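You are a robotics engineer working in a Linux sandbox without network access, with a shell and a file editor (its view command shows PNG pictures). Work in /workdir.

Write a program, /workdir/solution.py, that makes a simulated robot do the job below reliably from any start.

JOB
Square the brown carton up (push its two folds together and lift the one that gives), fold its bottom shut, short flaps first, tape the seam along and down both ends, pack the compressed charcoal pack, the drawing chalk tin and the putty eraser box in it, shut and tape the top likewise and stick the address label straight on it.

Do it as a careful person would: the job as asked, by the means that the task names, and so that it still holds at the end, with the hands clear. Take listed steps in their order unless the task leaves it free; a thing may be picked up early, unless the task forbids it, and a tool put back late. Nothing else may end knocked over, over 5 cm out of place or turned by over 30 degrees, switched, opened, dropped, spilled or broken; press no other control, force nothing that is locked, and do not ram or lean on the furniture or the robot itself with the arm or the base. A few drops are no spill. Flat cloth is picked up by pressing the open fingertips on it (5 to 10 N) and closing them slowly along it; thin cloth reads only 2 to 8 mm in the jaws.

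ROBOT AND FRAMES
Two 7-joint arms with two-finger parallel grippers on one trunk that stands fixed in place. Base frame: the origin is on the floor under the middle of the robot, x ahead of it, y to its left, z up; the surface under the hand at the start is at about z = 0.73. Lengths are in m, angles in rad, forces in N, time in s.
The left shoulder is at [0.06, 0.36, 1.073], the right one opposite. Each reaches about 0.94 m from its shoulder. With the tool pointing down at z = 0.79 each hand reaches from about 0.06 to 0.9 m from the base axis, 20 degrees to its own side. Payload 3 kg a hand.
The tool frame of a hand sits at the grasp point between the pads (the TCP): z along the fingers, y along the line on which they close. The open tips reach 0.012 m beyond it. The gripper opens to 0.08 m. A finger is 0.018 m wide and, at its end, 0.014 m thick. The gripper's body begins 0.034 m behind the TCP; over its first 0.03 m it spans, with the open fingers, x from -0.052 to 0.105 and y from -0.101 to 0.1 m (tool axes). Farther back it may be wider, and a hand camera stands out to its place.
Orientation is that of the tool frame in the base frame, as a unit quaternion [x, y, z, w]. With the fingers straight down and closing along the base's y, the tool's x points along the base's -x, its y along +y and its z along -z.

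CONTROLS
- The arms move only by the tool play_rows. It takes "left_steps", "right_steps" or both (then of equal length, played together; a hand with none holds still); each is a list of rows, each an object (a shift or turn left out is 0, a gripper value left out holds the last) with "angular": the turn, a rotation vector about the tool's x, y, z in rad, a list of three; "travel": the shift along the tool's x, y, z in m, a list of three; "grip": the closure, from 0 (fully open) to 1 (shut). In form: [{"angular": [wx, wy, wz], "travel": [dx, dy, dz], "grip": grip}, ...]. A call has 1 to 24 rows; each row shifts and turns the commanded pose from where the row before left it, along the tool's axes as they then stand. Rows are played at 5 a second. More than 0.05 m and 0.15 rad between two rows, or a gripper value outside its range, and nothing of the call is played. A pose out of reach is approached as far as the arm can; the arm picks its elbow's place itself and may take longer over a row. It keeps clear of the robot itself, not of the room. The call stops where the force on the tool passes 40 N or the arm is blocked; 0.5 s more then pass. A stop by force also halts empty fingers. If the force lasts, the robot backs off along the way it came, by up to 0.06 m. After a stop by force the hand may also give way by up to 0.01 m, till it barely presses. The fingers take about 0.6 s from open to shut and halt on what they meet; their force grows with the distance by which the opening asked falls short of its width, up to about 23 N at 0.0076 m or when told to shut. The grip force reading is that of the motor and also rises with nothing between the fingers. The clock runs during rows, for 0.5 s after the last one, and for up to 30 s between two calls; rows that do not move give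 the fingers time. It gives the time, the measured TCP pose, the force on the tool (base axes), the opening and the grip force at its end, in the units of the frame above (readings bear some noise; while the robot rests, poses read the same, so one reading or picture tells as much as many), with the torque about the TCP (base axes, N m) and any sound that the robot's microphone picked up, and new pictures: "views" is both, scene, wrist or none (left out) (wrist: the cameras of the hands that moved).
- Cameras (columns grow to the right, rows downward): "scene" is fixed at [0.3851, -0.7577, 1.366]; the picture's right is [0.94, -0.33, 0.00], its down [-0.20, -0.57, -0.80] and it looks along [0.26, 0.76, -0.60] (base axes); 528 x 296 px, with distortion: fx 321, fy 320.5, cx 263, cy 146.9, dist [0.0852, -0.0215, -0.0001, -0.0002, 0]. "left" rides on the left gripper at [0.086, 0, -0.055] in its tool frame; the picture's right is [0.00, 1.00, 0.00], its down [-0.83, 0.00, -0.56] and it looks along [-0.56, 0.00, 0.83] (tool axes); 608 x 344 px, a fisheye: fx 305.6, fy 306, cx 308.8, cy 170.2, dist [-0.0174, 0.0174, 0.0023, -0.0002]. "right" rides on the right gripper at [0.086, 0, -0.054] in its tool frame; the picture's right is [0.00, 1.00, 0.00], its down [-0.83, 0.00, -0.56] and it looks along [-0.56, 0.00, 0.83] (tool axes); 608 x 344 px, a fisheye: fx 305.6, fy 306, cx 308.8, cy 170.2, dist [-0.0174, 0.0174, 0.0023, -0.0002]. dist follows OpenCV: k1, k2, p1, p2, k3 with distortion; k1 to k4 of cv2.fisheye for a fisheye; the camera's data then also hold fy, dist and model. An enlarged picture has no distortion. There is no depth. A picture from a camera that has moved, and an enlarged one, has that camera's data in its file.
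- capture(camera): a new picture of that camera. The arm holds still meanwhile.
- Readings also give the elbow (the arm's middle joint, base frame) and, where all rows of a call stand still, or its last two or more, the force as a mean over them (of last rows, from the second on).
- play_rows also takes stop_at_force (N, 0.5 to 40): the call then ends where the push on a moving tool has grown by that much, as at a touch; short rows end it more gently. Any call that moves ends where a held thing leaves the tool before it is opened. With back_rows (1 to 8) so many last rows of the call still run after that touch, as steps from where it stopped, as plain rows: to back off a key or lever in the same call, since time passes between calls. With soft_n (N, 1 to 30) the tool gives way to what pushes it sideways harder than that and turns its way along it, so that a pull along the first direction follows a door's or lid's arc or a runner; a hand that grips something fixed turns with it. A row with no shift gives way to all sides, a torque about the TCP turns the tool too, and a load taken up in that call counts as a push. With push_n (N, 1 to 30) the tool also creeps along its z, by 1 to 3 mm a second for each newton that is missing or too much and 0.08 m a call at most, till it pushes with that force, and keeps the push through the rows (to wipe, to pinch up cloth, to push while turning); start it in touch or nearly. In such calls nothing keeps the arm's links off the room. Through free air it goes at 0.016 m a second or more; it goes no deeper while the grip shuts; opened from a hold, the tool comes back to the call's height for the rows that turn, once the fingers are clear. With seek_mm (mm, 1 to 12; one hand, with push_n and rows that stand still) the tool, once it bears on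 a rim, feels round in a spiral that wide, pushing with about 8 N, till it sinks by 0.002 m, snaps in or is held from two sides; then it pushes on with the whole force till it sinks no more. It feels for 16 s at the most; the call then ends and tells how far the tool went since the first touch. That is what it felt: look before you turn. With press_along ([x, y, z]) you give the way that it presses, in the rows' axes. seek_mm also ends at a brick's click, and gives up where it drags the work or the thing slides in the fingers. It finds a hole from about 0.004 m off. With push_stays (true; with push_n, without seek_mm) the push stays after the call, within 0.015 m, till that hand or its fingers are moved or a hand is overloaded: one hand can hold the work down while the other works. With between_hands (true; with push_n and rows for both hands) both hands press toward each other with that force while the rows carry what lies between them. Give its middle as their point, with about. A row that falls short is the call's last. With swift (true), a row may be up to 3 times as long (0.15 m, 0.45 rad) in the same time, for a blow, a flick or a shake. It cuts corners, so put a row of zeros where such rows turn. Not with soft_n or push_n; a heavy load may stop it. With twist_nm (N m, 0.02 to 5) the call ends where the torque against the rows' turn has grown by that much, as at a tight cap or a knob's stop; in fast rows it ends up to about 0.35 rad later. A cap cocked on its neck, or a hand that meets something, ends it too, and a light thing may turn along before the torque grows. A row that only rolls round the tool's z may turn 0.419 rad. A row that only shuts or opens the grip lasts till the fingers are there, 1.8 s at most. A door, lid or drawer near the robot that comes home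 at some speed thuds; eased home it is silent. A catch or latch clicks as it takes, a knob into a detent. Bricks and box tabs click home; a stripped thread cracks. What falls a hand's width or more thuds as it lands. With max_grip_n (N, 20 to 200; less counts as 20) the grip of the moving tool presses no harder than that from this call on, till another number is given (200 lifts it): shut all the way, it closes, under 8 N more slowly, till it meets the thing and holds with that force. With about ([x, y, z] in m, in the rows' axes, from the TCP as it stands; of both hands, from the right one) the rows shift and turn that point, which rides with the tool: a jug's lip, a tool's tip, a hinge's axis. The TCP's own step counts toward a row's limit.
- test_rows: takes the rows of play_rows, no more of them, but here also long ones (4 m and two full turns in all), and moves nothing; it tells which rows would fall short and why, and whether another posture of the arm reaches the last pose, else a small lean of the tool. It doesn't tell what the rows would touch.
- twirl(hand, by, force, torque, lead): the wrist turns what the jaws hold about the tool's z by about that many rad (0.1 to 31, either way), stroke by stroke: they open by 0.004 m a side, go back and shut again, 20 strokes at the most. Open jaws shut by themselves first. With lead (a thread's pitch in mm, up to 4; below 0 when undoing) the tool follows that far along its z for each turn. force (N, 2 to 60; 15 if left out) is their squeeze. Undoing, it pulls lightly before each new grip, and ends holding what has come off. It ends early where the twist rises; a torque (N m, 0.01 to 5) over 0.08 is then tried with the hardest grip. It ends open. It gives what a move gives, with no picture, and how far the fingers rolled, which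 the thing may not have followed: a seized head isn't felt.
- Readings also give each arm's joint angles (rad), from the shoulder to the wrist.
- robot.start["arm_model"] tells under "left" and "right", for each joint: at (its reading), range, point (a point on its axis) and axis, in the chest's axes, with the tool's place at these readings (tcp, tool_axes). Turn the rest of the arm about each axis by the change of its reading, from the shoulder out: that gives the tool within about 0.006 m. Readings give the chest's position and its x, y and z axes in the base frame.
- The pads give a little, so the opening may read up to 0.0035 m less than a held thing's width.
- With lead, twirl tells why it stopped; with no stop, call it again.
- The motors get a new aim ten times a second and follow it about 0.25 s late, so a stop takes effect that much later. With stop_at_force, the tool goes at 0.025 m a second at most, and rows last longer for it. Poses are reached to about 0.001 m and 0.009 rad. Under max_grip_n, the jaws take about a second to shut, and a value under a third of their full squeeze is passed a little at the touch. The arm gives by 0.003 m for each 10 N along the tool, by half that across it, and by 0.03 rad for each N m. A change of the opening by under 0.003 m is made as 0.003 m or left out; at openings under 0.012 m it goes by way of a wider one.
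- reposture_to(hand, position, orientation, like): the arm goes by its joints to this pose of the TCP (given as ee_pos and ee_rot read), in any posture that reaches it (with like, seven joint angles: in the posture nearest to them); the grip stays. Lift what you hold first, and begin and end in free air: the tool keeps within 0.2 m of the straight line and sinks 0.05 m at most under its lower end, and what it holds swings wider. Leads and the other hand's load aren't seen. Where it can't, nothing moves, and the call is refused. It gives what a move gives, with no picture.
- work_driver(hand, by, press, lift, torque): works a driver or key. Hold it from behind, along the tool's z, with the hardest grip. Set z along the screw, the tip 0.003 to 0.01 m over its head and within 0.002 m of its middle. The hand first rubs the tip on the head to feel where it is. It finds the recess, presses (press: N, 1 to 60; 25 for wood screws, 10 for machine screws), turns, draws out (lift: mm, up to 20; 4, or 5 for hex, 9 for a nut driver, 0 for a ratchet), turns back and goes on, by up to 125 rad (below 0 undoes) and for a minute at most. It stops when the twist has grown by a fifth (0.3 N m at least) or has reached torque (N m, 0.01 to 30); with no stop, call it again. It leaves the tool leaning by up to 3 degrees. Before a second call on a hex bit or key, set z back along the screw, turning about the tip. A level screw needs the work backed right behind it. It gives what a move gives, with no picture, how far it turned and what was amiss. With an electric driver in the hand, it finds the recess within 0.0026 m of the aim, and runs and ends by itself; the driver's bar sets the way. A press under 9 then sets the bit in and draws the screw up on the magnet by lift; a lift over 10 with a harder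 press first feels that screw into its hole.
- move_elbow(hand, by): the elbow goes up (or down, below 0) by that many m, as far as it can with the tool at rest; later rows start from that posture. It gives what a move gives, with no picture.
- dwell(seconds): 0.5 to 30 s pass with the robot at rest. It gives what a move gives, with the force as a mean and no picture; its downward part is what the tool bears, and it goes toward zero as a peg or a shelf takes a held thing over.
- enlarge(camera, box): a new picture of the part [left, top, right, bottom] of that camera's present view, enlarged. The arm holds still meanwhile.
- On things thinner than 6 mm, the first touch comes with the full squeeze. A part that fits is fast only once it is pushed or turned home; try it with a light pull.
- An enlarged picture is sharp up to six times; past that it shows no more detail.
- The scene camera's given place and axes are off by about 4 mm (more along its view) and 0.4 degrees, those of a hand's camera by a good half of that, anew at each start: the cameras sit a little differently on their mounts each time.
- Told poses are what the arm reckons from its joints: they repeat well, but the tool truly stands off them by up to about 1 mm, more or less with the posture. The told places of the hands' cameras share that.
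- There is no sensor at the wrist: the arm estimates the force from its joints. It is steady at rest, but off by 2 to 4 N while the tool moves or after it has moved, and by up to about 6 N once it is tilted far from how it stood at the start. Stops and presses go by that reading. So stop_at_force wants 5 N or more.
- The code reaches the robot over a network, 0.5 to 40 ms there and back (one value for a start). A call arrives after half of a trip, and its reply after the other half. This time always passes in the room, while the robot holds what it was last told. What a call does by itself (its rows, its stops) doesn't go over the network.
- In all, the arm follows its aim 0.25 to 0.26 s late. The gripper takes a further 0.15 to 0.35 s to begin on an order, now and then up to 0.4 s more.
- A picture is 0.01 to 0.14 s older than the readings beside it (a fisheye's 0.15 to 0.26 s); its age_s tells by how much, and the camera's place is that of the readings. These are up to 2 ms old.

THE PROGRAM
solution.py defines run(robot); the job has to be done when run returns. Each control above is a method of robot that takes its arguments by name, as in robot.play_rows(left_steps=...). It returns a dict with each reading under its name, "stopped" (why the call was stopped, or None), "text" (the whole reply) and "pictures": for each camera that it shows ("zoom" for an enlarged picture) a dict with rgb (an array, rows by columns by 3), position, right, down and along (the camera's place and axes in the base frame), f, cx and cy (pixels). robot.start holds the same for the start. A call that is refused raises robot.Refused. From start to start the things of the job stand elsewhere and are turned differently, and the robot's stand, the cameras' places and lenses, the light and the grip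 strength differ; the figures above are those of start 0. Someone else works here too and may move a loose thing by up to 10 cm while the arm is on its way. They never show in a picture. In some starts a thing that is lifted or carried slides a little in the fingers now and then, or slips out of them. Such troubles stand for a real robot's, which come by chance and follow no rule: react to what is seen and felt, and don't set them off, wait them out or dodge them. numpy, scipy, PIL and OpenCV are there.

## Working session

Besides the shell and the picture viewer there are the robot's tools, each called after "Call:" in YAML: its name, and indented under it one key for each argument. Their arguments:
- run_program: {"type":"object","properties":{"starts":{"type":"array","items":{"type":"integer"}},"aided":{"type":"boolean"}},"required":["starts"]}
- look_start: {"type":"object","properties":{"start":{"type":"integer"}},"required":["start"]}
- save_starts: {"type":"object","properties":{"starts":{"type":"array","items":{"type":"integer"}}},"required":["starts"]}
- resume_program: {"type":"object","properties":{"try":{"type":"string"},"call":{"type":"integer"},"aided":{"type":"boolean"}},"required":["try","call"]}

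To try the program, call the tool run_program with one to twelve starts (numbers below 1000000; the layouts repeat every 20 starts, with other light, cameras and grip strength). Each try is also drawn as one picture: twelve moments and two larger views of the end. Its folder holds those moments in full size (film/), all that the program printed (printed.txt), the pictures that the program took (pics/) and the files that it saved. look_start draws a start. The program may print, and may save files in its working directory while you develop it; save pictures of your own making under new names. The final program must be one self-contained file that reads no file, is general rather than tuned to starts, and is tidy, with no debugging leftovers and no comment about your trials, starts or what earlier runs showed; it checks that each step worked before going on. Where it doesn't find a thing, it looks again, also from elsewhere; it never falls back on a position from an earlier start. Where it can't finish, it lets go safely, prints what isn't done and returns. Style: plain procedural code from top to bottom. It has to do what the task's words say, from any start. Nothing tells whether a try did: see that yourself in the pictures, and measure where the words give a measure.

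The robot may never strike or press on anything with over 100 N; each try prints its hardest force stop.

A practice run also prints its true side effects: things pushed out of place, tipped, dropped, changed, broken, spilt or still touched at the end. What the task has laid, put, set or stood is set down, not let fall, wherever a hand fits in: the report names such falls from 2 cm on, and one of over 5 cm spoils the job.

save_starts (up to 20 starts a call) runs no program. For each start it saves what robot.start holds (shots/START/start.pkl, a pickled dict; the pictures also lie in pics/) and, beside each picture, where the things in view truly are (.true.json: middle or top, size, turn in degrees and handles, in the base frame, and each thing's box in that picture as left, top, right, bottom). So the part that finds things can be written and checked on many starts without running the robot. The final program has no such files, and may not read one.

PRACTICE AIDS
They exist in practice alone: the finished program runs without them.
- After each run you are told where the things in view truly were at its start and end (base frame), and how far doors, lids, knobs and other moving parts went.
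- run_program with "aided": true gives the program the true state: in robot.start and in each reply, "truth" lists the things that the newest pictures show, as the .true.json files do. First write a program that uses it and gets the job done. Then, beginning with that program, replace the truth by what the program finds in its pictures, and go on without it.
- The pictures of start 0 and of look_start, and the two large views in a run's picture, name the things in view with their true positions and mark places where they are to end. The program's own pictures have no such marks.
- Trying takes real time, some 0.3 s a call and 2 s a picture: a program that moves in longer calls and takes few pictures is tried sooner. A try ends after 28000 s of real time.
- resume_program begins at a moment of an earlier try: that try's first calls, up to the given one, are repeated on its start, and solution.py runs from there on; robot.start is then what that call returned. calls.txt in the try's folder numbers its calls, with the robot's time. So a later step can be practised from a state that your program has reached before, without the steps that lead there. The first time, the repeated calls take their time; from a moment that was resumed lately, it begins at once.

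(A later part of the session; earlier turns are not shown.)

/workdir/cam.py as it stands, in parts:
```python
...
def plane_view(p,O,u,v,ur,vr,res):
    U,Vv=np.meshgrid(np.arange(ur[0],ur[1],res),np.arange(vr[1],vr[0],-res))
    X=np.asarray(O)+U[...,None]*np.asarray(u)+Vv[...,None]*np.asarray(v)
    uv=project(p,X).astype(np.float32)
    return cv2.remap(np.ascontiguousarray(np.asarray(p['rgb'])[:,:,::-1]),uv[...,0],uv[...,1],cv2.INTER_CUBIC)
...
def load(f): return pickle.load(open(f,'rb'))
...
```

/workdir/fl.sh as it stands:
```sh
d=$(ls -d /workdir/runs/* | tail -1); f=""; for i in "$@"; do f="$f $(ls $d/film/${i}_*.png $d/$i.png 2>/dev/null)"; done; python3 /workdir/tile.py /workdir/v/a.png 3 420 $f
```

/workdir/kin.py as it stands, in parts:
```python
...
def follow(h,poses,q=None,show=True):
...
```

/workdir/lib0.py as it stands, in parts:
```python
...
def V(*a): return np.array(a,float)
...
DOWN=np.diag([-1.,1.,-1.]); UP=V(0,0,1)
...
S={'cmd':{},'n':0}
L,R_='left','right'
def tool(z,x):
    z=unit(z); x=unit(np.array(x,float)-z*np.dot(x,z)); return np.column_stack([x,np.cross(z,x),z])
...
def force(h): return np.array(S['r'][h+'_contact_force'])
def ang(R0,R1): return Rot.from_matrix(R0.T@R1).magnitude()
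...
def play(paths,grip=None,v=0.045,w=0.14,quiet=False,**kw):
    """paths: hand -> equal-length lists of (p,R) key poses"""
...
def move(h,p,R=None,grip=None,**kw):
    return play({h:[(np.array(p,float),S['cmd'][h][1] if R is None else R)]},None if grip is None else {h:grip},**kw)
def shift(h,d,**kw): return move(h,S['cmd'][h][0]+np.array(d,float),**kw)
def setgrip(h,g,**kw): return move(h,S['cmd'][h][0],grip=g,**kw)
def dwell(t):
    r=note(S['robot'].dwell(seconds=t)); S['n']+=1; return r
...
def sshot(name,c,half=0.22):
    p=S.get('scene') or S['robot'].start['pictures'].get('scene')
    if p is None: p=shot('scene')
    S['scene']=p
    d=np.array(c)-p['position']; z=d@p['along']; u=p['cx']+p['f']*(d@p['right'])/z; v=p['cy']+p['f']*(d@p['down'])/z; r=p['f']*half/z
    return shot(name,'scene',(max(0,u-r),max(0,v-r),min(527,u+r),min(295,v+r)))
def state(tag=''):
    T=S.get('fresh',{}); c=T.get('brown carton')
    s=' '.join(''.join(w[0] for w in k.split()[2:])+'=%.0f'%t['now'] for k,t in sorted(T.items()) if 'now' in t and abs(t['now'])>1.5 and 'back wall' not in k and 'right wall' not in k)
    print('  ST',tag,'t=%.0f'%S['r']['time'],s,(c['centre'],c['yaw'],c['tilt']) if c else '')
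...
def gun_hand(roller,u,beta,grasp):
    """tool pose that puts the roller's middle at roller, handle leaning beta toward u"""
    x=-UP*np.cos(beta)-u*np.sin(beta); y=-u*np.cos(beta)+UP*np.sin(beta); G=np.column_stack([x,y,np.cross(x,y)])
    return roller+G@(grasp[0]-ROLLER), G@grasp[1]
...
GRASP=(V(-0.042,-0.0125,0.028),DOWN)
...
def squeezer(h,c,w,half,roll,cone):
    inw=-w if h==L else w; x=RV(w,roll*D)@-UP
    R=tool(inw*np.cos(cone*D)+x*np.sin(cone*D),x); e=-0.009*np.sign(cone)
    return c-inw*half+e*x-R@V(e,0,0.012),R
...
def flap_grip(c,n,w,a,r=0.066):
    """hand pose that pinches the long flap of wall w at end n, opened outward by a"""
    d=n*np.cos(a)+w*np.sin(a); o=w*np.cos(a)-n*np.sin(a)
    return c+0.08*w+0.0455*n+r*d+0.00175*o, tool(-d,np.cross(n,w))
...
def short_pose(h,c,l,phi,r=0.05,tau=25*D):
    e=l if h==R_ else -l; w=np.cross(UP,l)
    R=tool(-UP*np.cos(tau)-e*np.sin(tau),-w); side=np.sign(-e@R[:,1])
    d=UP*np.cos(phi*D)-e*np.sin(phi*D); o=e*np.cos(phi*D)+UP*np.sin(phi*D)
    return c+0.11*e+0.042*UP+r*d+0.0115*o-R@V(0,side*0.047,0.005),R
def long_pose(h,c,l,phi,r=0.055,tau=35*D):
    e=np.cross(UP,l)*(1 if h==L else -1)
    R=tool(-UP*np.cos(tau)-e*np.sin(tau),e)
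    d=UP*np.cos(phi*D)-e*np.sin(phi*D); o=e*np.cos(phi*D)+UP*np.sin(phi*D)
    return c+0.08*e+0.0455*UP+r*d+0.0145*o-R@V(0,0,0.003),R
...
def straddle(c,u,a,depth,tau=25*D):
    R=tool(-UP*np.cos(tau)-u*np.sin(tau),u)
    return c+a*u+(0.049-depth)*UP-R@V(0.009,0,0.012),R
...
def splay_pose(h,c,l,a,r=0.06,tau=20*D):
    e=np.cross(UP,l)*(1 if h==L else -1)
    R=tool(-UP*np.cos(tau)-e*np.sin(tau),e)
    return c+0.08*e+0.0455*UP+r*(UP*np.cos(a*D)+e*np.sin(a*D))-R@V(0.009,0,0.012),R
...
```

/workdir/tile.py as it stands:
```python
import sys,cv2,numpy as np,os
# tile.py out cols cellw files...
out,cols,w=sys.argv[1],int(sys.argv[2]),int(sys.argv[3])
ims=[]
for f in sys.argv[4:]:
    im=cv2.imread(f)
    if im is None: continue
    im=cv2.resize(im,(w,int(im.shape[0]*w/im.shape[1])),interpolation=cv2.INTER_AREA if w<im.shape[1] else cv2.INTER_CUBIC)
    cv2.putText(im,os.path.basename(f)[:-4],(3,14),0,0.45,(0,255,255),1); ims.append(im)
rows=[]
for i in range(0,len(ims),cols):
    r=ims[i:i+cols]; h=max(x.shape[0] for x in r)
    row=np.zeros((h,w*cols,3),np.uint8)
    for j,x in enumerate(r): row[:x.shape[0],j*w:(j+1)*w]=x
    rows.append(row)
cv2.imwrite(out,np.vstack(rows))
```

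Call:
resume_program:
  try: "051_start14"
  call: 258
  aided: true

```text
start 14: the program ran to its end; ended at 518 s after 29 calls; force stops 0; side effects: none; picture: runs/053_start14/film.png
truly, at the start (base frame, m): brown carton middle [0.643, -0.105, 0.732], turned -90.0 degrees; compressed charcoal pack middle [0.626, 0.267, 0.76], turned -90.0 degrees; brown carton inside top [0.603, -0.105, 0.813], turned -90.0 degrees; drawing chalk tin middle [0.536, 0.282, 0.759], turned -90.0 degrees; putty eraser box middle [0.546, 0.167, 0.765], turned 0.0 degrees; address label middle [0.76, 0.14, 0.805], turned -90.0 degrees; order board middle [0.581, 0.237, 0.746], turned -90.0 degrees; brown carton front bottom flap middle [0.557, -0.105, 0.732], turned to 0.0 degrees (shut 90.0, open 0.0); brown carton left bottom flap middle [0.561, -0.075, 0.738], turned to 0.0 degrees (shut 90.0, open 0.0); brown carton left wall middle [0.643, -0.075, 0.738], turned to 2.0 degrees (shut 90.0, open 0.0); brown carton back bottom flap middle [0.557, -0.265, 0.741], turned to 0.0 degrees (shut 90.0, open 0.0); brown carton back wall middle [0.643, -0.265, 0.741], turned to 178.0 degrees (shut 90.0, open 0.0); brown carton right bottom flap middle [0.561, -0.295, 0.735], turned to -0.0 degrees (shut 90.0, open 0.0); brown carton right wall middle [0.643, -0.295, 0.735], turned to 2.0 degrees (shut 90.0, open 0.0); brown carton left top flap middle [0.725, -0.075, 0.738], turned to 0.0 degrees (shut 90.0, open 0.0); brown carton front top flap middle [0.729, -0.105, 0.732], turned to 0.0 degrees (shut 90.0, open 0.0)
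truly, at the end (base frame, m): brown carton middle [0.591, -0.263, 0.777], turned -180.0 degrees; address label middle [0.622, -0.142, 0.828], turned -90.0 degrees; brown carton right top flap middle [0.518, -0.181, 0.819], turned to 90.0 degrees (shut 90.0, open 0.0); brown carton back top flap middle [0.588, -0.14, 0.823], turned to 90.2 degrees (shut 90.0, open 0.0); brown carton right wall middle [0.478, -0.181, 0.777], turned to 89.1 degrees (shut 90.0, open 0.0); brown carton front top flap middle [0.591, -0.222, 0.823], turned to 90.1 degrees (shut 90.0, open 0.0); brown carton back wall middle [0.588, -0.099, 0.777], turned to 90.9 degrees (shut 90.0, open 0.0); brown carton left top flap middle [0.661, -0.182, 0.819], turned to 90.0 degrees (shut 90.0, open 0.0); brown carton left wall middle [0.701, -0.181, 0.777], turned to 89.1 degrees (shut 90.0, open 0.0); order board middle [0.581, 0.237, 0.746], turned -90.0 degrees; label feeder middle [0.786, 0.14, 0.767], turned -90.0 degrees
truly, parts that move: brown carton front bottom flap turns from 90 (shut) to 0 (open) degrees: 0 at the start, 0 to 0 on the way, 0 at the end; brown carton left bottom flap turns from 90 (shut) to 0 (open) degrees: 0 at the start, 0 to 0 on the way, 0 at the end; brown carton left wall turns from 90 (shut) to 0 (open) degrees: 2 at the start, 2 to 89.1 on the way, 89.1 at the end; brown carton back bottom flap turns from 90 (shut) to 0 (open) degrees: 0 at the start, 0 to 90 on the way, 90 at the end; brown carton back wall turns from 90 (shut) to 0 (open) degrees: 178 at the start, 90.9 to 178 on the way, 90.9 at the end; brown carton right bottom flap turns from 90 (shut) to 0 (open) degrees: -0 at the start, -0 to -0 on the way, -0 at the end; brown carton right wall turns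 from 90 (shut) to 0 (open) degrees: 2 at the start, 2 to 89.1 on the way, 89.1 at the end; brown carton left top flap turns from 90 (shut) to 0 (open) degrees: 0 at the start, 0 to 90 on the way, 90 at the end
   F [2.5, -1.0, 6.1] M [0.06, -0.13, -0.05] op 0.0004 33.3 q [-0.021, 0.735, 0.323, 1.787, -1.92, 0.323, 0.386]
   label ([0.759, 0.14, 0.832], -90.0, 46, [0.805, 0.86]) [ 2.5 -1.   6.1]
   label ([0.764, 0.14, 0.825], -90.0, 17, [0.805, 0.845]) [ 1.9 -1.8  0. ]
   label ([0.757, 0.14, 0.832], -90.0, 28, [0.805, 0.86]) [ 1.  -0.7  0.4]
   label ([0.748, 0.14, 0.84], -90.0, 39, [0.805, 0.875]) [2.2 1.3 1. ]
   label ([0.737, 0.14, 0.848], -90.0, 54, [0.805, 0.89]) [ 1.3 -1.3  0.9]
   label ([0.682, 0.14, 0.903], -90.0, 58, [0.856, 0.95]) [ 1.  -0.8  0.1]
   label ([0.634, -0.142, 0.871], -90.0, 36, [0.84, 0.902]) [ 2.5 -1.4  1.9]
   label ([0.634, -0.143, 0.863], -90.0, 41, [0.828, 0.897]) [ 2.9  2.8 21.5]
   label ([0.636, -0.143, 0.867], -90.0, 24, [0.844, 0.89]) [ 3.9  2.5 18.5]
   label ([0.633, -0.142, 0.865], -90.0, 2, [0.853, 0.878]) [ 5.4 -0.5 10. ]
   label ([0.629, -0.142, 0.848], -90.0, 10, [0.83, 0.866]) [ 2.4 -0.9  4.6]
   label ([0.63, -0.142, 0.84], -90.0, 8, [0.824, 0.856]) [3.6 0.4 5.3]
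   label ([0.627, -0.142, 0.837], -90.0, 7, [0.825, 0.85]) [2.5 0.4 2.6]
   label ([0.623, -0.142, 0.839], -90.0, 9, [0.829, 0.85]) [2.6 0.9 1.4]
   label ([0.622, -0.142, 0.828], -90.0, 5, [0.824, 0.832]) [2.4 0.  2. ]
   label ([0.622, -0.142, 0.828], -90.0, 5, [0.824, 0.832]) [2.7 0.1 1.5]
   label ([0.622, -0.142, 0.828], -90.0, 5, [0.824, 0.832]) [ 1.4  0.4 -0.1]
```

```bash
cd /workdir; sh fl.sh a b c c2 d e f g
```

```text
(no output)
```

View /workdir/v/a.png

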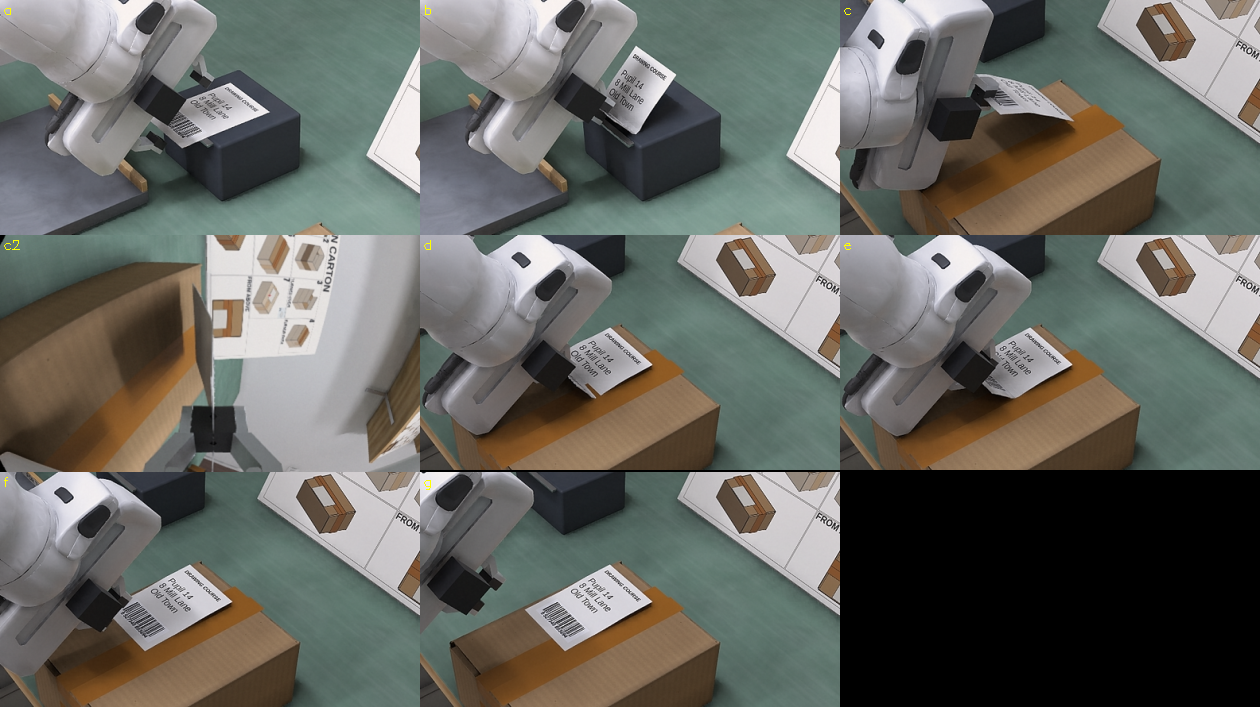

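```bash
cd /workdir; cat > e1.py <<'E'
def label_pose(hinge,f,gam,back=0.018):
    R=tool(f*np.cos(gam*D)-UP*np.sin(gam*D),np.cross(UP,f))
    return hinge-(back+0.012)*R[:,2],R
def lab(): 
    t=S['fresh'].get('address label'); print('   label',t and (t['centre'],t['yaw'],t['tilt'],t['foot_top_z']),force(L))
def job():
    S['hush']=1
    lb=V(0.76,0.14,0.805); f=V(1,0,0)
    move(R_,V(0.22,-0.55,1.0),DOWN)
    p,R=label_pose(lb-0.019*f+0.003*UP,f,48,0.02)
    play({L:[(p-0.1*R[:,2]+0.03*UP,R),(p-0.04*R[:,2],R)]},{L:0.0})
    move(L,p,v=0.01)
    setgrip(L,1); lab(); sshot('a',lb,0.13)
    shift(L,V(-0.01,0,0.03),v=0.008); lab()
    shift(L,V(-0.03,0,0.09),v=0.02); lab()
    T=V(0.619+0.057,-0.182+0.04,0.8255)
    def lay(al,gam,up=0): return label_pose(T+0.076*(-f*np.cos(al*D)+UP*np.sin(al*D))+up*UP,f,gam,0.02)
    play({L:[lay(50,42,0.06),lay(50,42,0.015)]}); lab()
    for al,gam in ((50,42),(35,48),(20,53),(10,55),(0,55)):
        move(L,*lay(al,gam),v=0.008,w=0.05); lab()
    sshot('b',T,0.13)
    setgrip(L,0.8); lab()
    for k in range(3):
        shift(L,V(-0.012,0,0.002),v=0.004); lab()
    shift(L,V(-0.02,0.0,0.08)); lab(); sshot('c',T,0.13)
    R=tool(V(0,-0.15,-1),-f)
    def at(a,z): return T-a*f+z*UP-R@V(0,0,0.012),R
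    play({L:[at(0.05,0.1),at(0.019,0.02)]},{L:0.6})
    for a in (0.019,0.057,0.095):
        play({L:[at(a,0.012),at(a,-0.004)]},v=0.005); dwell(1); lab(); play({L:[at(a,0.012)]},v=0.008); lab()
    play({L:[at(0.095,0.1)]}); sshot('d',T,0.13)
    play({L:[at(0.1,0.012),at(0.1,0.0015)]},v=0.01); lab()
    shift(L,V(0,0.02,0),v=0.004); lab(); state(); shift(L,0.1*UP); sshot('e',T,0.13); lab()
E
cat lib0.py e1.py > solution.py
```

```text
(no output)
```

Call:
resume_program:
  try: "051_start14"
  call: 258
  aided: true

```text
start 14: the program ran to its end; ended at 539 s after 37 calls; force stops 0; side effects: none; picture: runs/054_start14/film.png
truly, at the start (base frame, m): brown carton middle [0.643, -0.105, 0.732], turned -90.0 degrees; compressed charcoal pack middle [0.626, 0.267, 0.76], turned -90.0 degrees; brown carton inside top [0.603, -0.105, 0.813], turned -90.0 degrees; drawing chalk tin middle [0.536, 0.282, 0.759], turned -90.0 degrees; putty eraser box middle [0.546, 0.167, 0.765], turned 0.0 degrees; address label middle [0.76, 0.14, 0.805], turned -90.0 degrees; order board middle [0.581, 0.237, 0.746], turned -90.0 degrees; brown carton front bottom flap middle [0.557, -0.105, 0.732], turned to 0.0 degrees (shut 90.0, open 0.0); brown carton left bottom flap middle [0.561, -0.075, 0.738], turned to 0.0 degrees (shut 90.0, open 0.0); brown carton left wall middle [0.643, -0.075, 0.738], turned to 2.0 degrees (shut 90.0, open 0.0); brown carton back bottom flap middle [0.557, -0.265, 0.741], turned to 0.0 degrees (shut 90.0, open 0.0); brown carton back wall middle [0.643, -0.265, 0.741], turned to 178.0 degrees (shut 90.0, open 0.0); brown carton right bottom flap middle [0.561, -0.295, 0.735], turned to -0.0 degrees (shut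 90.0, open 0.0); brown carton right wall middle [0.643, -0.295, 0.735], turned to 2.0 degrees (shut 90.0, open 0.0); brown carton left top flap middle [0.725, -0.075, 0.738], turned to 0.0 degrees (shut 90.0, open 0.0); brown carton front top flap middle [0.729, -0.105, 0.732], turned to 0.0 degrees (shut 90.0, open 0.0)
truly, at the end (base frame, m): brown carton middle [0.603, -0.25, 0.777], turned 174.0 degrees; address label middle [0.623, -0.13, 0.825], turned -96.0 degrees; brown carton back top flap middle [0.614, -0.127, 0.823], turned to 90.2 degrees (shut 90.0, open 0.0); brown carton right top flap middle [0.54, -0.16, 0.819], turned to 89.9 degrees (shut 90.0, open 0.0); brown carton front top flap middle [0.608, -0.21, 0.823], turned to 90.1 degrees (shut 90.0, open 0.0); brown carton left top flap middle [0.682, -0.177, 0.819], turned to 89.9 degrees (shut 90.0, open 0.0); brown carton back wall middle [0.619, -0.087, 0.777], turned to 90.9 degrees (shut 90.0, open 0.0); brown carton right wall middle [0.5, -0.156, 0.777], turned to 89.1 degrees (shut 90.0, open 0.0); brown carton back bottom flap middle [0.614, -0.127, 0.732], turned to 90.0 degrees (shut 90.0, open 0.0); brown carton left wall middle [0.722, -0.181, 0.777], turned to 89.1 degrees (shut 90.0, open 0.0); label feeder middle [0.786, 0.14, 0.767], turned -90.0 degrees; order board middle [0.581, 0.237, 0.746], turned -90.0 degrees; leaflet middle [1.014, -0.16, 0.863], turned -90.0 degrees
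truly, parts that move: brown carton front bottom flap turns from 90 (shut) to 0 (open) degrees: 0 at the start, 0 to 0 on the way, 0 at the end; brown carton left bottom flap turns from 90 (shut) to 0 (open) degrees: 0 at the start, 0 to 0 on the way, 0 at the end; brown carton left wall turns from 90 (shut) to 0 (open) degrees: 2 at the start, 2 to 89.1 on the way, 89.1 at the end; brown carton back bottom flap turns from 90 (shut) to 0 (open) degrees: 0 at the start, 0 to 90 on the way, 90 at the end; brown carton back wall turns from 90 (shut) to 0 (open) degrees: 178 at the start, 90.9 to 178 on the way, 90.9 at the end; brown carton right bottom flap turns from 90 (shut) to 0 (open) degrees: -0 at the start, -0 to -0 on the way, -0 at the end; brown carton right wall turns from 90 (shut) to 0 (open) degrees: 2 at the start, 2 to 89.1 on the way, 89.1 at the end; brown carton left top flap turns from 90 (shut) to 0 (open) degrees: 0 at the start, 0 to 90 on the way, 89.9 at the end
   label ([0.764, 0.14, 0.832], -90.0, 46, [0.805, 0.859]) [5.2 0.5 4.9]
   label ([0.76, 0.141, 0.832], -90.0, 28, [0.805, 0.859]) [ 1.5 -1.2  0.2]
   label ([0.715, 0.141, 0.902], -90.0, 57, [0.856, 0.949]) [ 1.  -0.2  0.6]
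   label ([0.64, -0.143, 0.876], -90.0, 56, [0.83, 0.921]) [ 0.9 -1.   2.3]
   label ([0.648, -0.142, 0.864], -90.0, 46, [0.825, 0.904]) [ 1.7 -0.4  1.9]
   label ([0.641, -0.142, 0.858], -90.0, 36, [0.825, 0.892]) [ 1.3 -1.5  0.3]
   label ([0.635, -0.142, 0.85], -90.0, 25, [0.824, 0.876]) [ 1.8 -0.2  1.2]
   label ([0.634, -0.142, 0.844], -90.0, 8, [0.825, 0.863]) [ 1.6 -0.6  1.5]
   label ([0.634, -0.142, 0.84], -90.0, 2, [0.824, 0.856]) [ 2.   5.2 12.2]
   label ([0.631, -0.142, 0.838], -90.0, 1, [0.824, 0.851]) [2.1 0.6 1.7]
   label ([0.627, -0.142, 0.833], -90.0, 7, [0.825, 0.841]) [ 2.7 -0.6  0.1]
   label ([0.627, -0.142, 0.825], -90.0, 1, [0.825, 0.826]) [2.7 0.6 0.2]
   label ([0.627, -0.142, 0.825], -90.0, 1, [0.825, 0.826]) [2.2 0.4 2.1]
   label ([0.627, -0.142, 0.825], -90.0, 1, [0.825, 0.826]) [2.8 0.4 1. ]
   label ([0.627, -0.142, 0.825], -90.0, 0, [0.824, 0.826]) [-1.7  2.3 13.5]
   label ([0.627, -0.142, 0.825], -90.0, 0, [0.825, 0.826]) [0.4 0.8 0.3]
   label ([0.627, -0.142, 0.825], -90.0, 0, [0.824, 0.826]) [-2.4  4.9 14.5]
   label ([0.627, -0.142, 0.825], -90.0, 0, [0.825, 0.826]) [1.4 0.7 0.6]
   label ([0.627, -0.142, 0.825], -90.0, 0, [0.824, 0.825]) [-3.1  5.1 17.7]
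   label ([0.627, -0.142, 0.825], -90.0, 0, [0.825, 0.825]) [ 1.9 -0.2  0.3]
   label ([0.627, -0.142, 0.825], -90.0, 0, [0.825, 0.825]) [-0.7  2.2  7.6]
   label ([0.623, -0.13, 0.825], -96.0, 0, [0.825, 0.825]) [ 1.7 -3.7  6.2]
  ST  t=538 bbf=90 btf=90 ftf=90 ltf=90 lw=89 rtf=90 ([0.604, -0.251, 0.778], 174.0, 90)
   label ([0.623, -0.13, 0.825], -96.0, 0, [0.825, 0.825]) [1.3 0.2 0.7]
```

```bash
cd /workdir; sh fl.sh a b c d e
```

```text
(no output)
```

View /workdir/v/a.png

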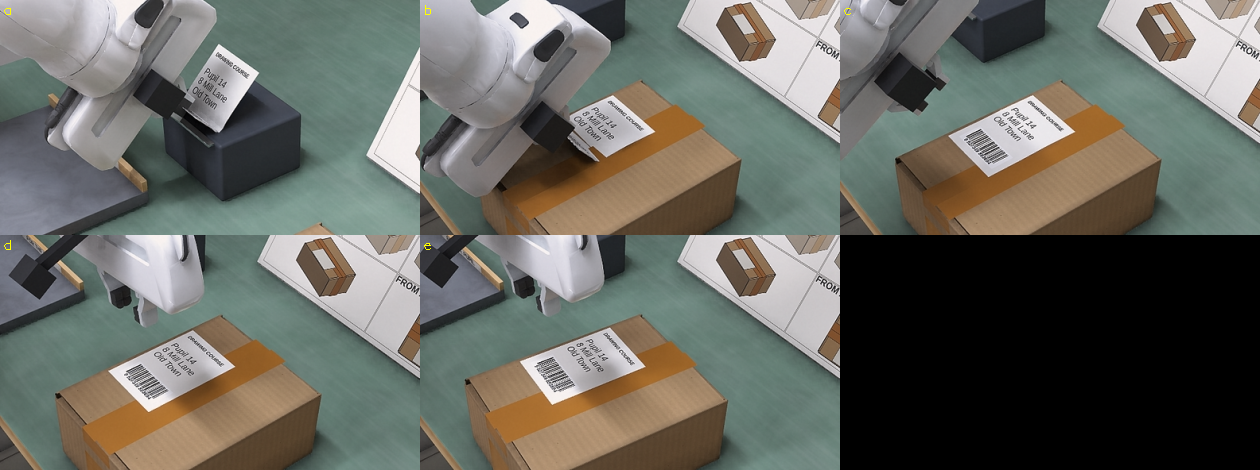

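```bash
cd /workdir; cp e1.py e_label.py; python3 - <<'E'
import json,glob,numpy as np,cam,cv2
for s in range(20):
    T={}
    for f in sorted(glob.glob(f'shots/{s}/pics/*.true.json')):
        t=json.load(open(f)); t=t['things'] if isinstance(t,dict) else t
        T.update({a['name']:a for a in t})
    st=cam.load(f'shots/{s}/start.pkl'); p=st['pictures']['scene']
    im=cam.plane_view(p,[0,0,0.73],[0,-1,0],[1,0,0],(-0.5,1.0),(0.2,1.2),0.002)
    f=im.astype(float); g=(f[...,1]>1.12*f[...,2])&(f[...,1]>f[...,0])
    pts=[]
    for c in range(0,750,5):
        r=np.nonzero(np.convolve(g[:,c],np.ones(5),'same')>4.5)[0]
        if len(r): pts.append((0.5-c*0.002,1.2-(r.max()+2)*0.002))
    pts=np.array(pts); q=pts[(pts[:,0]>-0.45)&(pts[:,0]<0.0)]
    l=T.get('leaflet')
    print(s,'edge %.3f'%np.median(q[:,1]),'slope %.3f'%np.polyfit(*q.T,1)[0],l and (l['centre'],l['size'],l['yaw'],l['tilt'],l['foot_top_z']),np.round(p['position'],2),st['chest axes'][0] if 'chest axes' in st else '')
    if s in (0,2,3,6,8,13): cv2.imwrite(f'v/pl{s}.png',im)
print(sorted(set(k for k in T)))
E
python3 tile.py v/a.png 3 420 v/pl{0,2,3,6,8,13}.png
```

```text
0 edge 0.428 slope 0.213 None [ 0.39 -0.76  1.37] [1.0, 0.0004, 0.0]
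1 edge 0.420 slope -0.528 None [ 0.3  -0.64  1.45] [1.0, 0.0004, 0.0]
2 edge 0.530 slope -0.222 None [ 0.34 -0.65  1.36] [1.0, 0.0004, 0.0]
3 edge 0.382 slope 0.000 None [ 0.33 -0.74  1.42] [1.0, 0.0004, 0.0]
4 edge 0.380 slope -0.588 None [ 0.52 -0.74  1.42] [1.0, 0.0, 0.0]
5 edge 0.482 slope -0.224 None [ 0.23 -0.59  1.37] [1.0, 0.0004, 0.0]
6 edge 0.430 slope -0.149 None [ 0.34 -0.72  1.42] [1.0, 0.0004, 0.0]
7 edge 0.368 slope 0.024 None [ 0.46 -0.72  1.49] [1.0, 0.0004, 0.0]
8 edge 0.476 slope 0.003 None [-0.06 -0.86  1.48] [1.0, 0.0, 0.0]
9 edge 0.430 slope -0.129 None [ 0.59 -0.68  1.42] [1.0, 0.0004, 0.0]
10 edge 0.420 slope 0.007 None [ 0.44 -0.89  1.89] [1.0, 0.0004, 0.0]
11 edge 0.432 slope -0.000 None [ 0.25 -1.02  1.57] [1.0, 0.0, 0.0]
12 edge 0.389 slope -0.645 None [ 0.14 -0.65  1.38] [1.0, 0.0, 0.0]
13 edge 0.386 slope -0.000 None [-0.06 -0.96  1.49] [1.0, 0.0004, 0.0]
14 edge 0.480 slope -0.106 None [ 0.27 -0.64  1.4 ] [1.0, 0.0, 0.0]
15 edge 0.484 slope -0.002 None [-0.13 -0.91  2.03] [1.0, 0.0004, 0.0]
16 edge 0.474 slope 0.066 None [ 0.56 -0.73  1.51] [1.0, 0.0004, 0.0]
17 edge 0.384 slope 0.003 None [ 0.19 -0.89  1.7 ] [1.0, 0.0004, 0.0]
18 edge 0.430 slope -0.084 None [ 0.14 -0.6   1.43] [1.0, 0.0004, 0.0]
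19 edge 0.482 slope 0.024 None [ 0.55 -0.53  1.63] [1.0, 0.0004, 0.0]
['address label', 'brown carton', 'brown carton back bottom flap', 'brown carton back top flap', 'brown carton back wall', 'brown carton front bottom flap', 'brown carton front top flap', 'brown carton inside', 'brown carton left bottom flap', 'brown carton left top flap', 'brown carton left wall', 'compressed charcoal pack', 'drawing chalk tin', 'label feeder', 'order board', 'putty eraser box']
```

View /workdir/v/a.png

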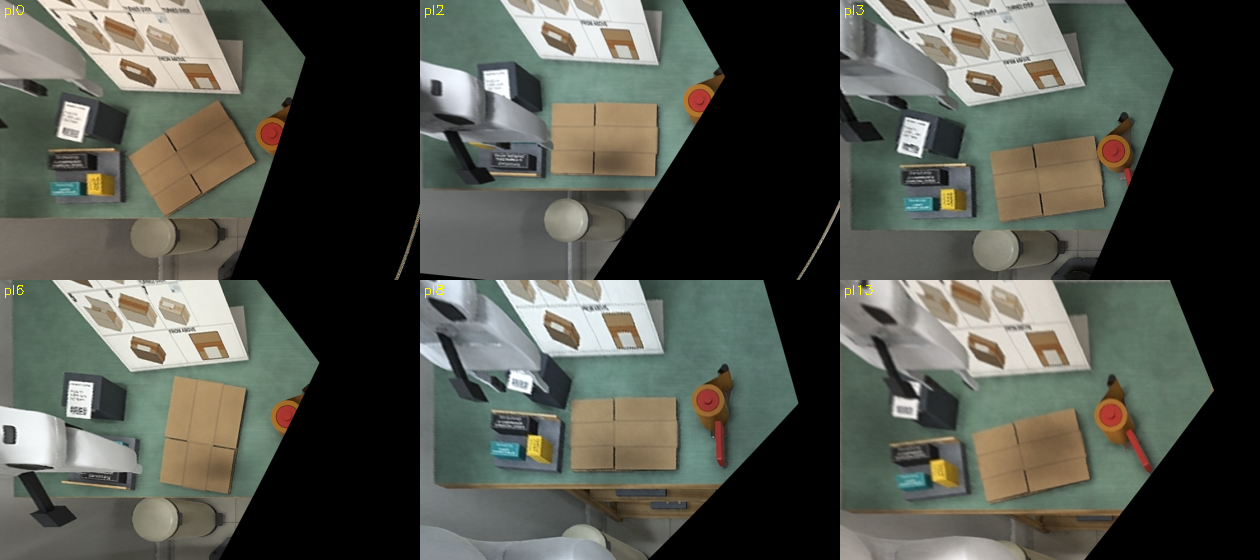

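```bash
cd /workdir; mkdir -p src; cat > src/a_head.py <<'E'
"""Makes up a carton, packs it, tapes it and labels it with two arms.

Poses are 4 x 4 matrices in the base frame. Lengths are in m, angles in degrees, forces in N.
A carton's frame lies in the middle of its four walls, x along the seam and z up.
"""
import cv2
import numpy as np
from scipy.optimize import least_squares
from scipy.spatial.transform import Rotation

LEFT, RIGHT = "left", "right"
HANDS = (LEFT, RIGHT)
SIDE = {LEFT: 1, RIGHT: -1}
X, Y, Z = np.eye(3)
TABLE = 0.73
TIP = 0.012                    # the fingertips reach this far beyond the TCP
FINGER_HALF = 0.009
JAWS = 0.08

CARD = 0.0035
HALF_LENGTH, HALF_WIDTH = 0.11, 0.08       # inside
LONG_HINGE, SHORT_HINGE = 0.0455, 0.042    # above the middle of the walls
LONG_FLAP, SHORT_FLAP = 0.0815, 0.08
ON_FLAPS = LONG_HINGE + LONG_FLAP          # height of the middle while it stands on open flaps
ON_BOTTOM = LONG_HINGE + CARD / 2
LID = LONG_HINGE + CARD
FLAT_HALF = HALF_LENGTH + HALF_WIDTH
ASKEW = -40                    # the carton's turn at which each hand reaches one short flap

ROLLER = np.array([0.142, -0.047, 0.032])  # in the tape gun's frame, as it lies on its side
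HANDLE = np.array([-0.042, -0.0125, 0.028])
LABEL_SIZE = (0.114, 0.076)
LABEL_TOP = TABLE + 0.075
LABEL_TAB = LABEL_SIZE[0] / 3  # the end that is held and bends up

STATE = {}


class Trouble(Exception):
    """A step did not go as it should."""


# ---------------------------------------------------------------- geometry

def shift(x=0.0, y=0.0, z=0.0):
    pose = np.eye(4)
    pose[:3, 3] = x, y, z
    return pose


def turn(axis, degrees):
    pose = np.eye(4)
    pose[:3, :3] = Rotation.from_rotvec(np.radians(degrees) * axis).as_matrix()
    return pose


def placed(x, y, z, yaw):
    return shift(x, y, z) @ turn(Z, yaw)


def raised(pose, height):
    return shift(z=height) @ pose


def apply(pose, points):
    return np.asarray(points, float) @ pose[:3, :3].T + pose[:3, 3]


def yaw_of(pose):
    return np.degrees(np.arctan2(pose[1, 0], pose[0, 0]))


def wrap(degrees, period=360):
    return (degrees + period / 2) % period - period / 2


def sin(degrees):
    return np.sin(np.radians(degrees))


def cos(degrees):
    return np.cos(np.radians(degrees))


def rotation_between(a, b):
    return Rotation.from_matrix(a[:3, :3].T @ b[:3, :3]).as_rotvec()


def apart(a, b):
    """Distance and angle between two poses."""
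    return np.linalg.norm(a[:3, 3] - b[:3, 3]), np.degrees(np.linalg.norm(rotation_between(a, b)))


def blend(a, b, share):
    pose = a @ turn(rotation_between(a, b), np.degrees(share))
    pose[:3, 3] = a[:3, 3] + share * (b[:3, 3] - a[:3, 3])
    return pose


DOWN = turn(Y, 180)            # fingers down, the hand's camera toward -x


def fingertip(point, attitude, along_x=0.0, along_y=0.0):
    """The tool pose that puts a spot of the fingertips' plane at a point."""
    return shift(*point) @ attitude @ DOWN @ shift(-along_x, -along_y, -TIP)


# ---------------------------------------------------------------- where the hands go on the carton

def flap_pinch(side, outward):
    """Jaws on the edge of a long flap that leans outward by that angle."""
    hinge = shift(0, side * HALF_WIDTH, LONG_HINGE) @ turn(X, -side * outward)
    return hinge @ shift(0, side * CARD / 2, LONG_FLAP - 0.016) @ DOWN


def short_flap_push(hand, angle, reach):
    """One finger of the open hand on the outside of a short flap that is folded in by that angle."""
    end = -SIDE[hand]
    hinge = shift(end * HALF_LENGTH, 0, SHORT_HINGE) @ turn(Y, -end * angle)
    point = apply(hinge, (end * 0.0115, 0, reach))
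    return shift(*point) @ turn(Y, end * 25) @ turn(Z, 90) @ DOWN @ shift(0, -end * 0.047, -0.005)


def long_flap_push(hand, angle, reach):
    """Both fingers on the outside of a long flap that is folded in by that angle."""
    point = apply(shift(-HALF_WIDTH, 0, LONG_HINGE) @ turn(Y, angle), (-0.0145, 0, reach))
    return turn(Z, -90 * SIDE[hand]) @ shift(*point) @ turn(Y, -35) @ DOWN @ shift(z=-0.003)


def long_flap_spread(hand, outward, reach=0.06):
    """Both fingers on the inside of a long flap that leans outward by that angle."""
    point = apply(shift(-HALF_WIDTH, 0, LONG_HINGE) @ turn(Y, -outward), (0, 0, reach))
    return turn(Z, -90 * SIDE[hand]) @ fingertip(point, turn(Y, -20), FINGER_HALF)


def seam_hold(height):
    """A finger on each long flap at the seam's near end."""
    return fingertip((-0.06, 0, LID + height), turn(Y, -25), FINGER_HALF)


def side_hold(height):
    """Both fingers on the left long flap, out of the tape gun's way."""
    return turn(Z, -90) @ fingertip((-0.062, 0, LID + height), turn(Y, -35), FINGER_HALF)


def wall_press(hand, gap, roll, lean):
    """Fingertips end on against a long wall. At roll 0 the cameras hang down; lean lifts the wrists."""
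    point = (-HALF_WIDTH - CARD - gap, 0, 0)
    on_wall = fingertip(point, turn(Y, lean - 90), -FINGER_HALF * np.sign(lean))
    return turn(Y, roll) @ turn(Z, -90 * SIDE[hand]) @ on_wall


def roller_at(along, height, lean):
    """The tape gun's frame with its roller over the seam and its handle leaning toward the robot."""
    upright = np.eye(4)
    upright[:3, :3] = np.column_stack([-Z, X, -Y])
    return shift(along, 0, LID + height) @ turn(Y, -lean) @ upright @ shift(*-ROLLER)


def label_hold(crease, pitch):
    """Jaws on the label's tab, pitched down along the label; crease is the frame where the tab ends."""
    return crease @ turn(Y, pitch - 90) @ turn(Z, -90) @ DOWN @ shift(z=-0.02 - TIP)


E
cat > t2.py <<'E'
import kin,numpy as np
exec(open('/workdir/lib0.py').read()); old=dict(globals())
G={}; exec(open('/workdir/src/a_head.py').read(),G); g=type('g',(),G)
def cmp(n,T,pR): print(n,(T[:3,3]-pR[0]).round(4),round(ang(T[:3,:3],pR[1]),3))
c=V(0,0,0); l=V(1,0,0); w=V(0,1,0); u=-l
for h in (L,R_):
    cmp('short',G['short_flap_push'](h,70,0.05),short_pose(h,c,l,70,0.05))
    cmp('long',G['long_flap_push'](h,70,0.05),long_pose(h,c,l,70,0.05))
    cmp('splay',G['long_flap_spread'](h,70),splay_pose(h,c,l,70))
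    cmp('sq',G['wall_press'](h,0.01,30,12),squeezer(h,c,w,0.0935,30,12))
    cmp('sq',G['wall_press'](h,0.01,180,-12),squeezer(h,c,w,0.0935,180,-12))
cmp('pinch',G['flap_pinch'](1,20),flap_grip(c,UP,w,20*D,0.0655))
cmp('seam',G['seam_hold'](-0.005),straddle(c,u,0.06,0.005))
cmp('side',G['side_hold'](-0.005),side_hold(c,u,0,0.005))
cmp('gun',G['roller_at'](-0.1,0.007,30)@G['shift'](*G['HANDLE'])@G['DOWN'],gun_hand(0.1*u+0.056*UP,u,30*D,GRASP))
exec(open('e_label.py').read()); cmp('lab',G['label_hold'](np.eye(4),48),label_pose(c,l,48,0.02))
E
python3 t2.py
```

```text
short [0. 0. 0.] 0.0
long [-0.  0. -0.] 0.0
splay [-0.  0.  0.] 0.0
sq [-0.0045  0.     -0.0078] 0.0
sq [ 0.     0.    -0.009] 0.0
short [ 0. -0.  0.] 0.0
long [-0.  0. -0.] 0.0
splay [-0.  0.  0.] 0.0
sq [-0.0045  0.     -0.0078] 0.0
sq [ 0.     0.    -0.009] 0.0
pinch [ 0.  0. -0.] 0.0
seam [0. 0. 0.] 0.0
side [-0.  0. -0.] 0.0
gun [0. 0. 0.] 0.0
lab [0. 0. 0.] 0.0
```

```bash
cd /workdir; python3 - <<'E'
s=open('src/a_head.py').read()
s=s.replace('''    point = (-HALF_WIDTH - CARD - gap, 0, 0)
    on_wall = fingertip(point, turn(Y, lean - 90), -FINGER_HALF * np.sign(lean))
    return turn(Y, roll) @ turn(Z, -90 * SIDE[hand]) @ on_wall''','''    point = (-HALF_WIDTH - CARD - gap - FINGER_HALF * abs(sin(lean)), 0, 0)
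    return turn(Y, roll) @ turn(Z, -90 * SIDE[hand]) @ fingertip(point, turn(Y, lean - 90))''')
open('src/a_head.py','w').write(s)
E
cat > t3.py <<'E'
import kin,numpy as np,sys
exec(open('/workdir/src/a_head.py').read())
for h in HANDS: kin.M[h]['range'][3][0]=0.5; kin.M[h]['range'][3][1]=min(kin.M[h]['range'][3][1],2.85)
print(np.round(kin.M['left']['range'],2).T)
def chk(name,h,Ts):
    q,w,m=kin.follow(h,[(T[:3,3],T[:3,:3]) for T in Ts],show=False)
    return '%s%s:%s'%(name,h[0].upper(),'%.2f'%m if w<0.002 else 'X%.0f'%(w*1000))
G=shift(*HANDLE)@DOWN
for xf,by in ((0.38,-0.025),(0.43,-0.025),(0.48,-0.025),(0.48,0.1),(0.53,0.04),(0.53,-0.025)):
    fx,fy=max(0.55,xf+0.14),min(-0.13,by-0.15); tx,ty=max(0.6,xf+0.13),min(-0.17,by-0.215); ex,ey=xf+0.145,min(-0.22,by-0.29)
    o=[]
    for mid in (ON_FLAPS,ON_BOTTOM):
        F=placed(fx,fy,TABLE+mid,ASKEW); Tp=placed(tx,ty,TABLE+mid,0); o.append('|')
        if mid==ON_FLAPS: o.append(chk('stand',LEFT,[F@flap_pinch(1,0),raised(F@flap_pinch(1,0),0.04)]))
        else:
            for h in HANDS: o.append(chk('splay',h,[raised(F@long_flap_spread(h,-18),0.06),F@long_flap_spread(h,0),F@long_flap_spread(h,85)]))
            P=F@turn(Z,90)@fingertip((0,0,-0.03),turn(Y,15)); o.append(chk('pack',LEFT,[raised(P,0.22),P]))
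        for h in HANDS: o.append(chk('short',h,[raised(F@short_flap_push(h,-25,0.06),0.06)]+[F@short_flap_push(h,a,0.05) for a in (-25,60,153)]))
        a=0 if mid==ON_FLAPS else 49
        o.append(chk('carry',RIGHT,[F@flap_pinch(-1,a)@shift(z=-0.06),F@flap_pinch(-1,a),Tp@flap_pinch(-1,a)]))
        for h in HANDS: o.append(chk('long',h,[raised(Tp@long_flap_push(h,-a-15,0.1),0.06),Tp@long_flap_push(h,-a-15,0.06),Tp@long_flap_push(h,94,0.05)]))
        o.append(chk('seam',LEFT,[Tp@seam_hold(0.08),Tp@seam_hold(0),Tp@side_hold(0)]))
        o.append(chk('tape',RIGHT,[Tp@roller_at(*a)@G for a in ((0.15,0.03,0),(0.15,-0.03,0),(0.122,-0.05,0),(0,0.007,0),(-0.1135,0.008,55),(-0.122,-0.05,55),(-0.122,-0.05,30),(-0.17,-0.03,30))]))
        if mid==ON_FLAPS:
            for h in HANDS: o.append(chk('flip',h,[placed(tx,ty,TABLE+.26,0)@wall_press(h,.05,0,45),placed(tx,ty,TABLE+.112,0)@wall_press(h,0,0,12),placed(tx,ty,TABLE+.18,0)@wall_press(h,0,0,0),placed((tx+ex)/2,(ty+ey)/2,TABLE+.18,0)@wall_press(h,0,90,0),placed(ex,ey,TABLE+.18,0)@wall_press(h,0,180,0),placed(ex,ey,TABLE+.064,0)@wall_press(h,0,180,-12)]))
            o.append(chk('carry',RIGHT,[placed(ex,ey,TABLE+ON_BOTTOM,0)@flap_pinch(-1,0)]))
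    o.append(chk('label',LEFT,[label_hold(Tp@shift(-0.07,0.04,LID+0.12),42),label_hold(Tp@shift(-0.019,0.04,LID),55),Tp@fingertip((0.04,0.04,LID),turn(X,-20))]))
    print(xf,by,' '.join(o))
E
python3 t3.py
```

```text
[[-2.86 -1.73 -2.86  0.5  -2.86 -0.58 -3.65]
 [ 2.86  1.73  2.86  2.85  2.86  3.12  2.08]]
0.38 -0.025 | standL:0.87 shortL:0.16 shortR:0.95 carryR:0.34 longL:0.97 longR:0.65 seamL:0.87 tapeR:X12 flipL:0.67 flipR:0.78 carryR:0.34 | splayL:0.87 splayR:0.16 packL:0.64 shortL:0.33 shortR:0.96 carryR:X12 longL:0.82 longR:0.67 seamL:0.70 tapeR:0.03 labelL:0.69
0.43 -0.025 | standL:0.77 shortL:0.18 shortR:0.83 carryR:0.40 longL:0.97 longR:0.65 seamL:0.87 tapeR:X12 flipL:0.62 flipR:0.78 carryR:0.51 | splayL:0.80 splayR:0.21 packL:0.64 shortL:0.37 shortR:0.90 carryR:0.05 longL:0.82 longR:0.67 seamL:0.70 tapeR:0.03 labelL:0.69
0.48 -0.025 | standL:0.43 shortL:0.31 shortR:0.39 carryR:0.57 longL:0.94 longR:0.68 seamL:0.86 tapeR:0.01 flipL:0.55 flipR:0.80 carryR:0.69 | splayL:0.41 splayR:0.33 packL:0.47 shortL:0.49 shortR:0.52 carryR:0.19 longL:0.80 longR:0.70 seamL:0.69 tapeR:0.05 labelL:0.63
0.48 0.1 | standL:0.68 shortL:0.38 shortR:0.38 carryR:0.61 longL:0.99 longR:0.69 seamL:0.89 tapeR:X26 flipL:0.68 flipR:0.75 carryR:0.69 | splayL:0.62 splayR:0.34 packL:0.64 shortL:0.38 shortR:0.51 carryR:0.21 longL:0.86 longR:0.71 seamL:0.71 tapeR:0.02 labelL:0.83
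0.53 0.04 | standL:0.20 shortL:0.51 shortR:X359 carryR:0.79 longL:0.95 longR:0.87 seamL:0.85 tapeR:0.12 flipL:0.55 flipR:0.75 carryR:0.88 | splayL:X111 splayR:0.47 packL:0.33 shortL:0.51 shortR:X271 carryR:0.35 longL:0.80 longR:0.89 seamL:0.68 tapeR:0.16 labelL:0.62
0.53 -0.025 | standL:X235 shortL:0.50 shortR:X354 carryR:0.74 longL:0.71 longR:0.87 seamL:0.67 tapeR:0.15 flipL:0.42 flipR:0.69 carryR:0.88 | splayL:X278 splayR:0.46 packL:X161 shortL:0.62 shortR:X263 carryR:0.34 longL:0.66 longR:0.88 seamL:0.63 tapeR:0.19 labelL:0.01
```

```bash
cd /workdir; python3 -c "
import kin; print(kin.M['left']['range'][3])"; sed -i 's/fx,fy=max(0.55,xf+0.14),min(-0.13,by-0.15); tx,ty=max(0.6,xf+0.13)/fx,fy=max(0.59,xf+0.09),min(-0.16,by-0.155); tx,ty=max(0.62,xf+0.125)/' t3.py; python3 t3.py
```

```text
[0.10472, 3.03687]
[[-2.86 -1.73 -2.86  0.5  -2.86 -0.58 -3.65]
 [ 2.86  1.73  2.86  2.85  2.86  3.12  2.08]]
0.38 -0.025 | standL:0.63 shortL:0.20 shortR:0.68 carryR:0.46 longL:0.91 longR:0.72 seamL:0.83 tapeR:0.04 flipL:0.67 flipR:0.80 carryR:0.34 | splayL:0.65 splayR:0.25 packL:0.60 shortL:0.43 shortR:0.77 carryR:0.10 longL:0.77 longR:0.74 seamL:0.68 tapeR:0.08 labelL:0.56
0.43 -0.025 | standL:0.63 shortL:0.20 shortR:0.68 carryR:0.46 longL:0.91 longR:0.72 seamL:0.83 tapeR:0.04 flipL:0.62 flipR:0.86 carryR:0.51 | splayL:0.65 splayR:0.25 packL:0.60 shortL:0.43 shortR:0.77 carryR:0.10 longL:0.77 longR:0.74 seamL:0.68 tapeR:0.08 labelL:0.56
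0.48 -0.025 | standL:0.63 shortL:0.20 shortR:0.68 carryR:0.46 longL:0.91 longR:0.72 seamL:0.83 tapeR:0.04 flipL:0.55 flipR:0.80 carryR:0.69 | splayL:0.65 splayR:0.25 packL:0.60 shortL:0.43 shortR:0.77 carryR:0.10 longL:0.77 longR:0.74 seamL:0.68 tapeR:0.08 labelL:0.56
0.48 0.1 | standL:0.73 shortL:0.27 shortR:0.68 carryR:0.48 longL:1.02 longR:0.73 seamL:0.90 tapeR:0.00 flipL:0.68 flipR:0.79 carryR:0.69 | splayL:0.73 splayR:0.26 packL:0.65 shortL:0.38 shortR:0.77 carryR:0.11 longL:0.90 longR:0.75 seamL:0.71 tapeR:0.05 labelL:0.81
0.53 0.04 | standL:0.53 shortL:0.34 shortR:0.39 carryR:0.58 longL:0.96 longR:0.85 seamL:0.85 tapeR:0.11 flipL:0.55 flipR:0.75 carryR:0.88 | splayL:0.50 splayR:0.33 packL:0.56 shortL:0.45 shortR:0.52 carryR:0.19 longL:0.82 longR:0.87 seamL:0.68 tapeR:0.15 labelL:0.66
0.53 -0.025 | standL:0.39 shortL:0.31 shortR:0.39 carryR:0.56 longL:0.74 longR:0.85 seamL:0.69 tapeR:0.14 flipL:0.42 flipR:0.69 carryR:0.88 | splayL:0.38 splayR:0.33 packL:0.44 shortL:0.50 shortR:0.52 carryR:0.19 longL:0.68 longR:0.86 seamL:0.63 tapeR:0.18 labelL:0.18
```

Call:
save_starts:
  starts: [20,21,22,23,24,25,26,27,28,29,30,31,32,33,34,35,36,37,38,39]

```text
shots/20: start.pkl, pics/000_scene.true.json, pics/000_right.true.json, pics/000_left.true.json
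shots/21: start.pkl, pics/000_scene.true.json, pics/000_right.true.json, pics/000_left.true.json
shots/22: start.pkl, pics/000_scene.true.json, pics/000_right.true.json, pics/000_left.true.json
shots/23: start.pkl, pics/000_scene.true.json, pics/000_right.true.json, pics/000_left.true.json
shots/24: start.pkl, pics/000_scene.true.json, pics/000_right.true.json, pics/000_left.true.json
shots/25: start.pkl, pics/000_scene.true.json, pics/000_right.true.json, pics/000_left.true.json
shots/26: start.pkl, pics/000_scene.true.json, pics/000_right.true.json, pics/000_left.true.json
shots/27: start.pkl, pics/000_scene.true.json, pics/000_right.true.json, pics/000_left.true.json
shots/28: start.pkl, pics/000_scene.true.json, pics/000_right.true.json, pics/000_left.true.json
shots/29: start.pkl, pics/000_scene.true.json, pics/000_right.true.json, pics/000_left.true.json
shots/30: start.pkl, pics/000_scene.true.json, pics/000_right.true.json, pics/000_left.true.json
shots/31: start.pkl, pics/000_scene.true.json, pics/000_right.true.json, pics/000_left.true.json
shots/32: start.pkl, pics/000_scene.true.json, pics/000_right.true.json, pics/000_left.true.json
shots/33: start.pkl, pics/000_scene.true.json, pics/000_right.true.json, pics/000_left.true.json
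shots/34: start.pkl, pics/000_scene.true.json, pics/000_right.true.json, pics/000_left.true.json
shots/35: start.pkl, pics/000_scene.true.json, pics/000_right.true.json, pics/000_left.true.json
shots/36: start.pkl, pics/000_scene.true.json, pics/000_right.true.json, pics/000_left.true.json
shots/37: start.pkl, pics/000_scene.true.json, pics/000_right.true.json, pics/000_left.true.json
shots/38: start.pkl, pics/000_scene.true.json, pics/000_right.true.json, pics/000_left.true.json
shots/39: start.pkl, pics/000_scene.true.json, pics/000_right.true.json, pics/000_left.true.json
```

```bash
cd /workdir; python3 tile.py v/a.png 4 380 $(for s in 0 21 2 23 4 25 6 27 8 29; do echo shots/$s/pics/000_left.png shots/$s/pics/000_right.png; done)
```

```text
(no output)
```

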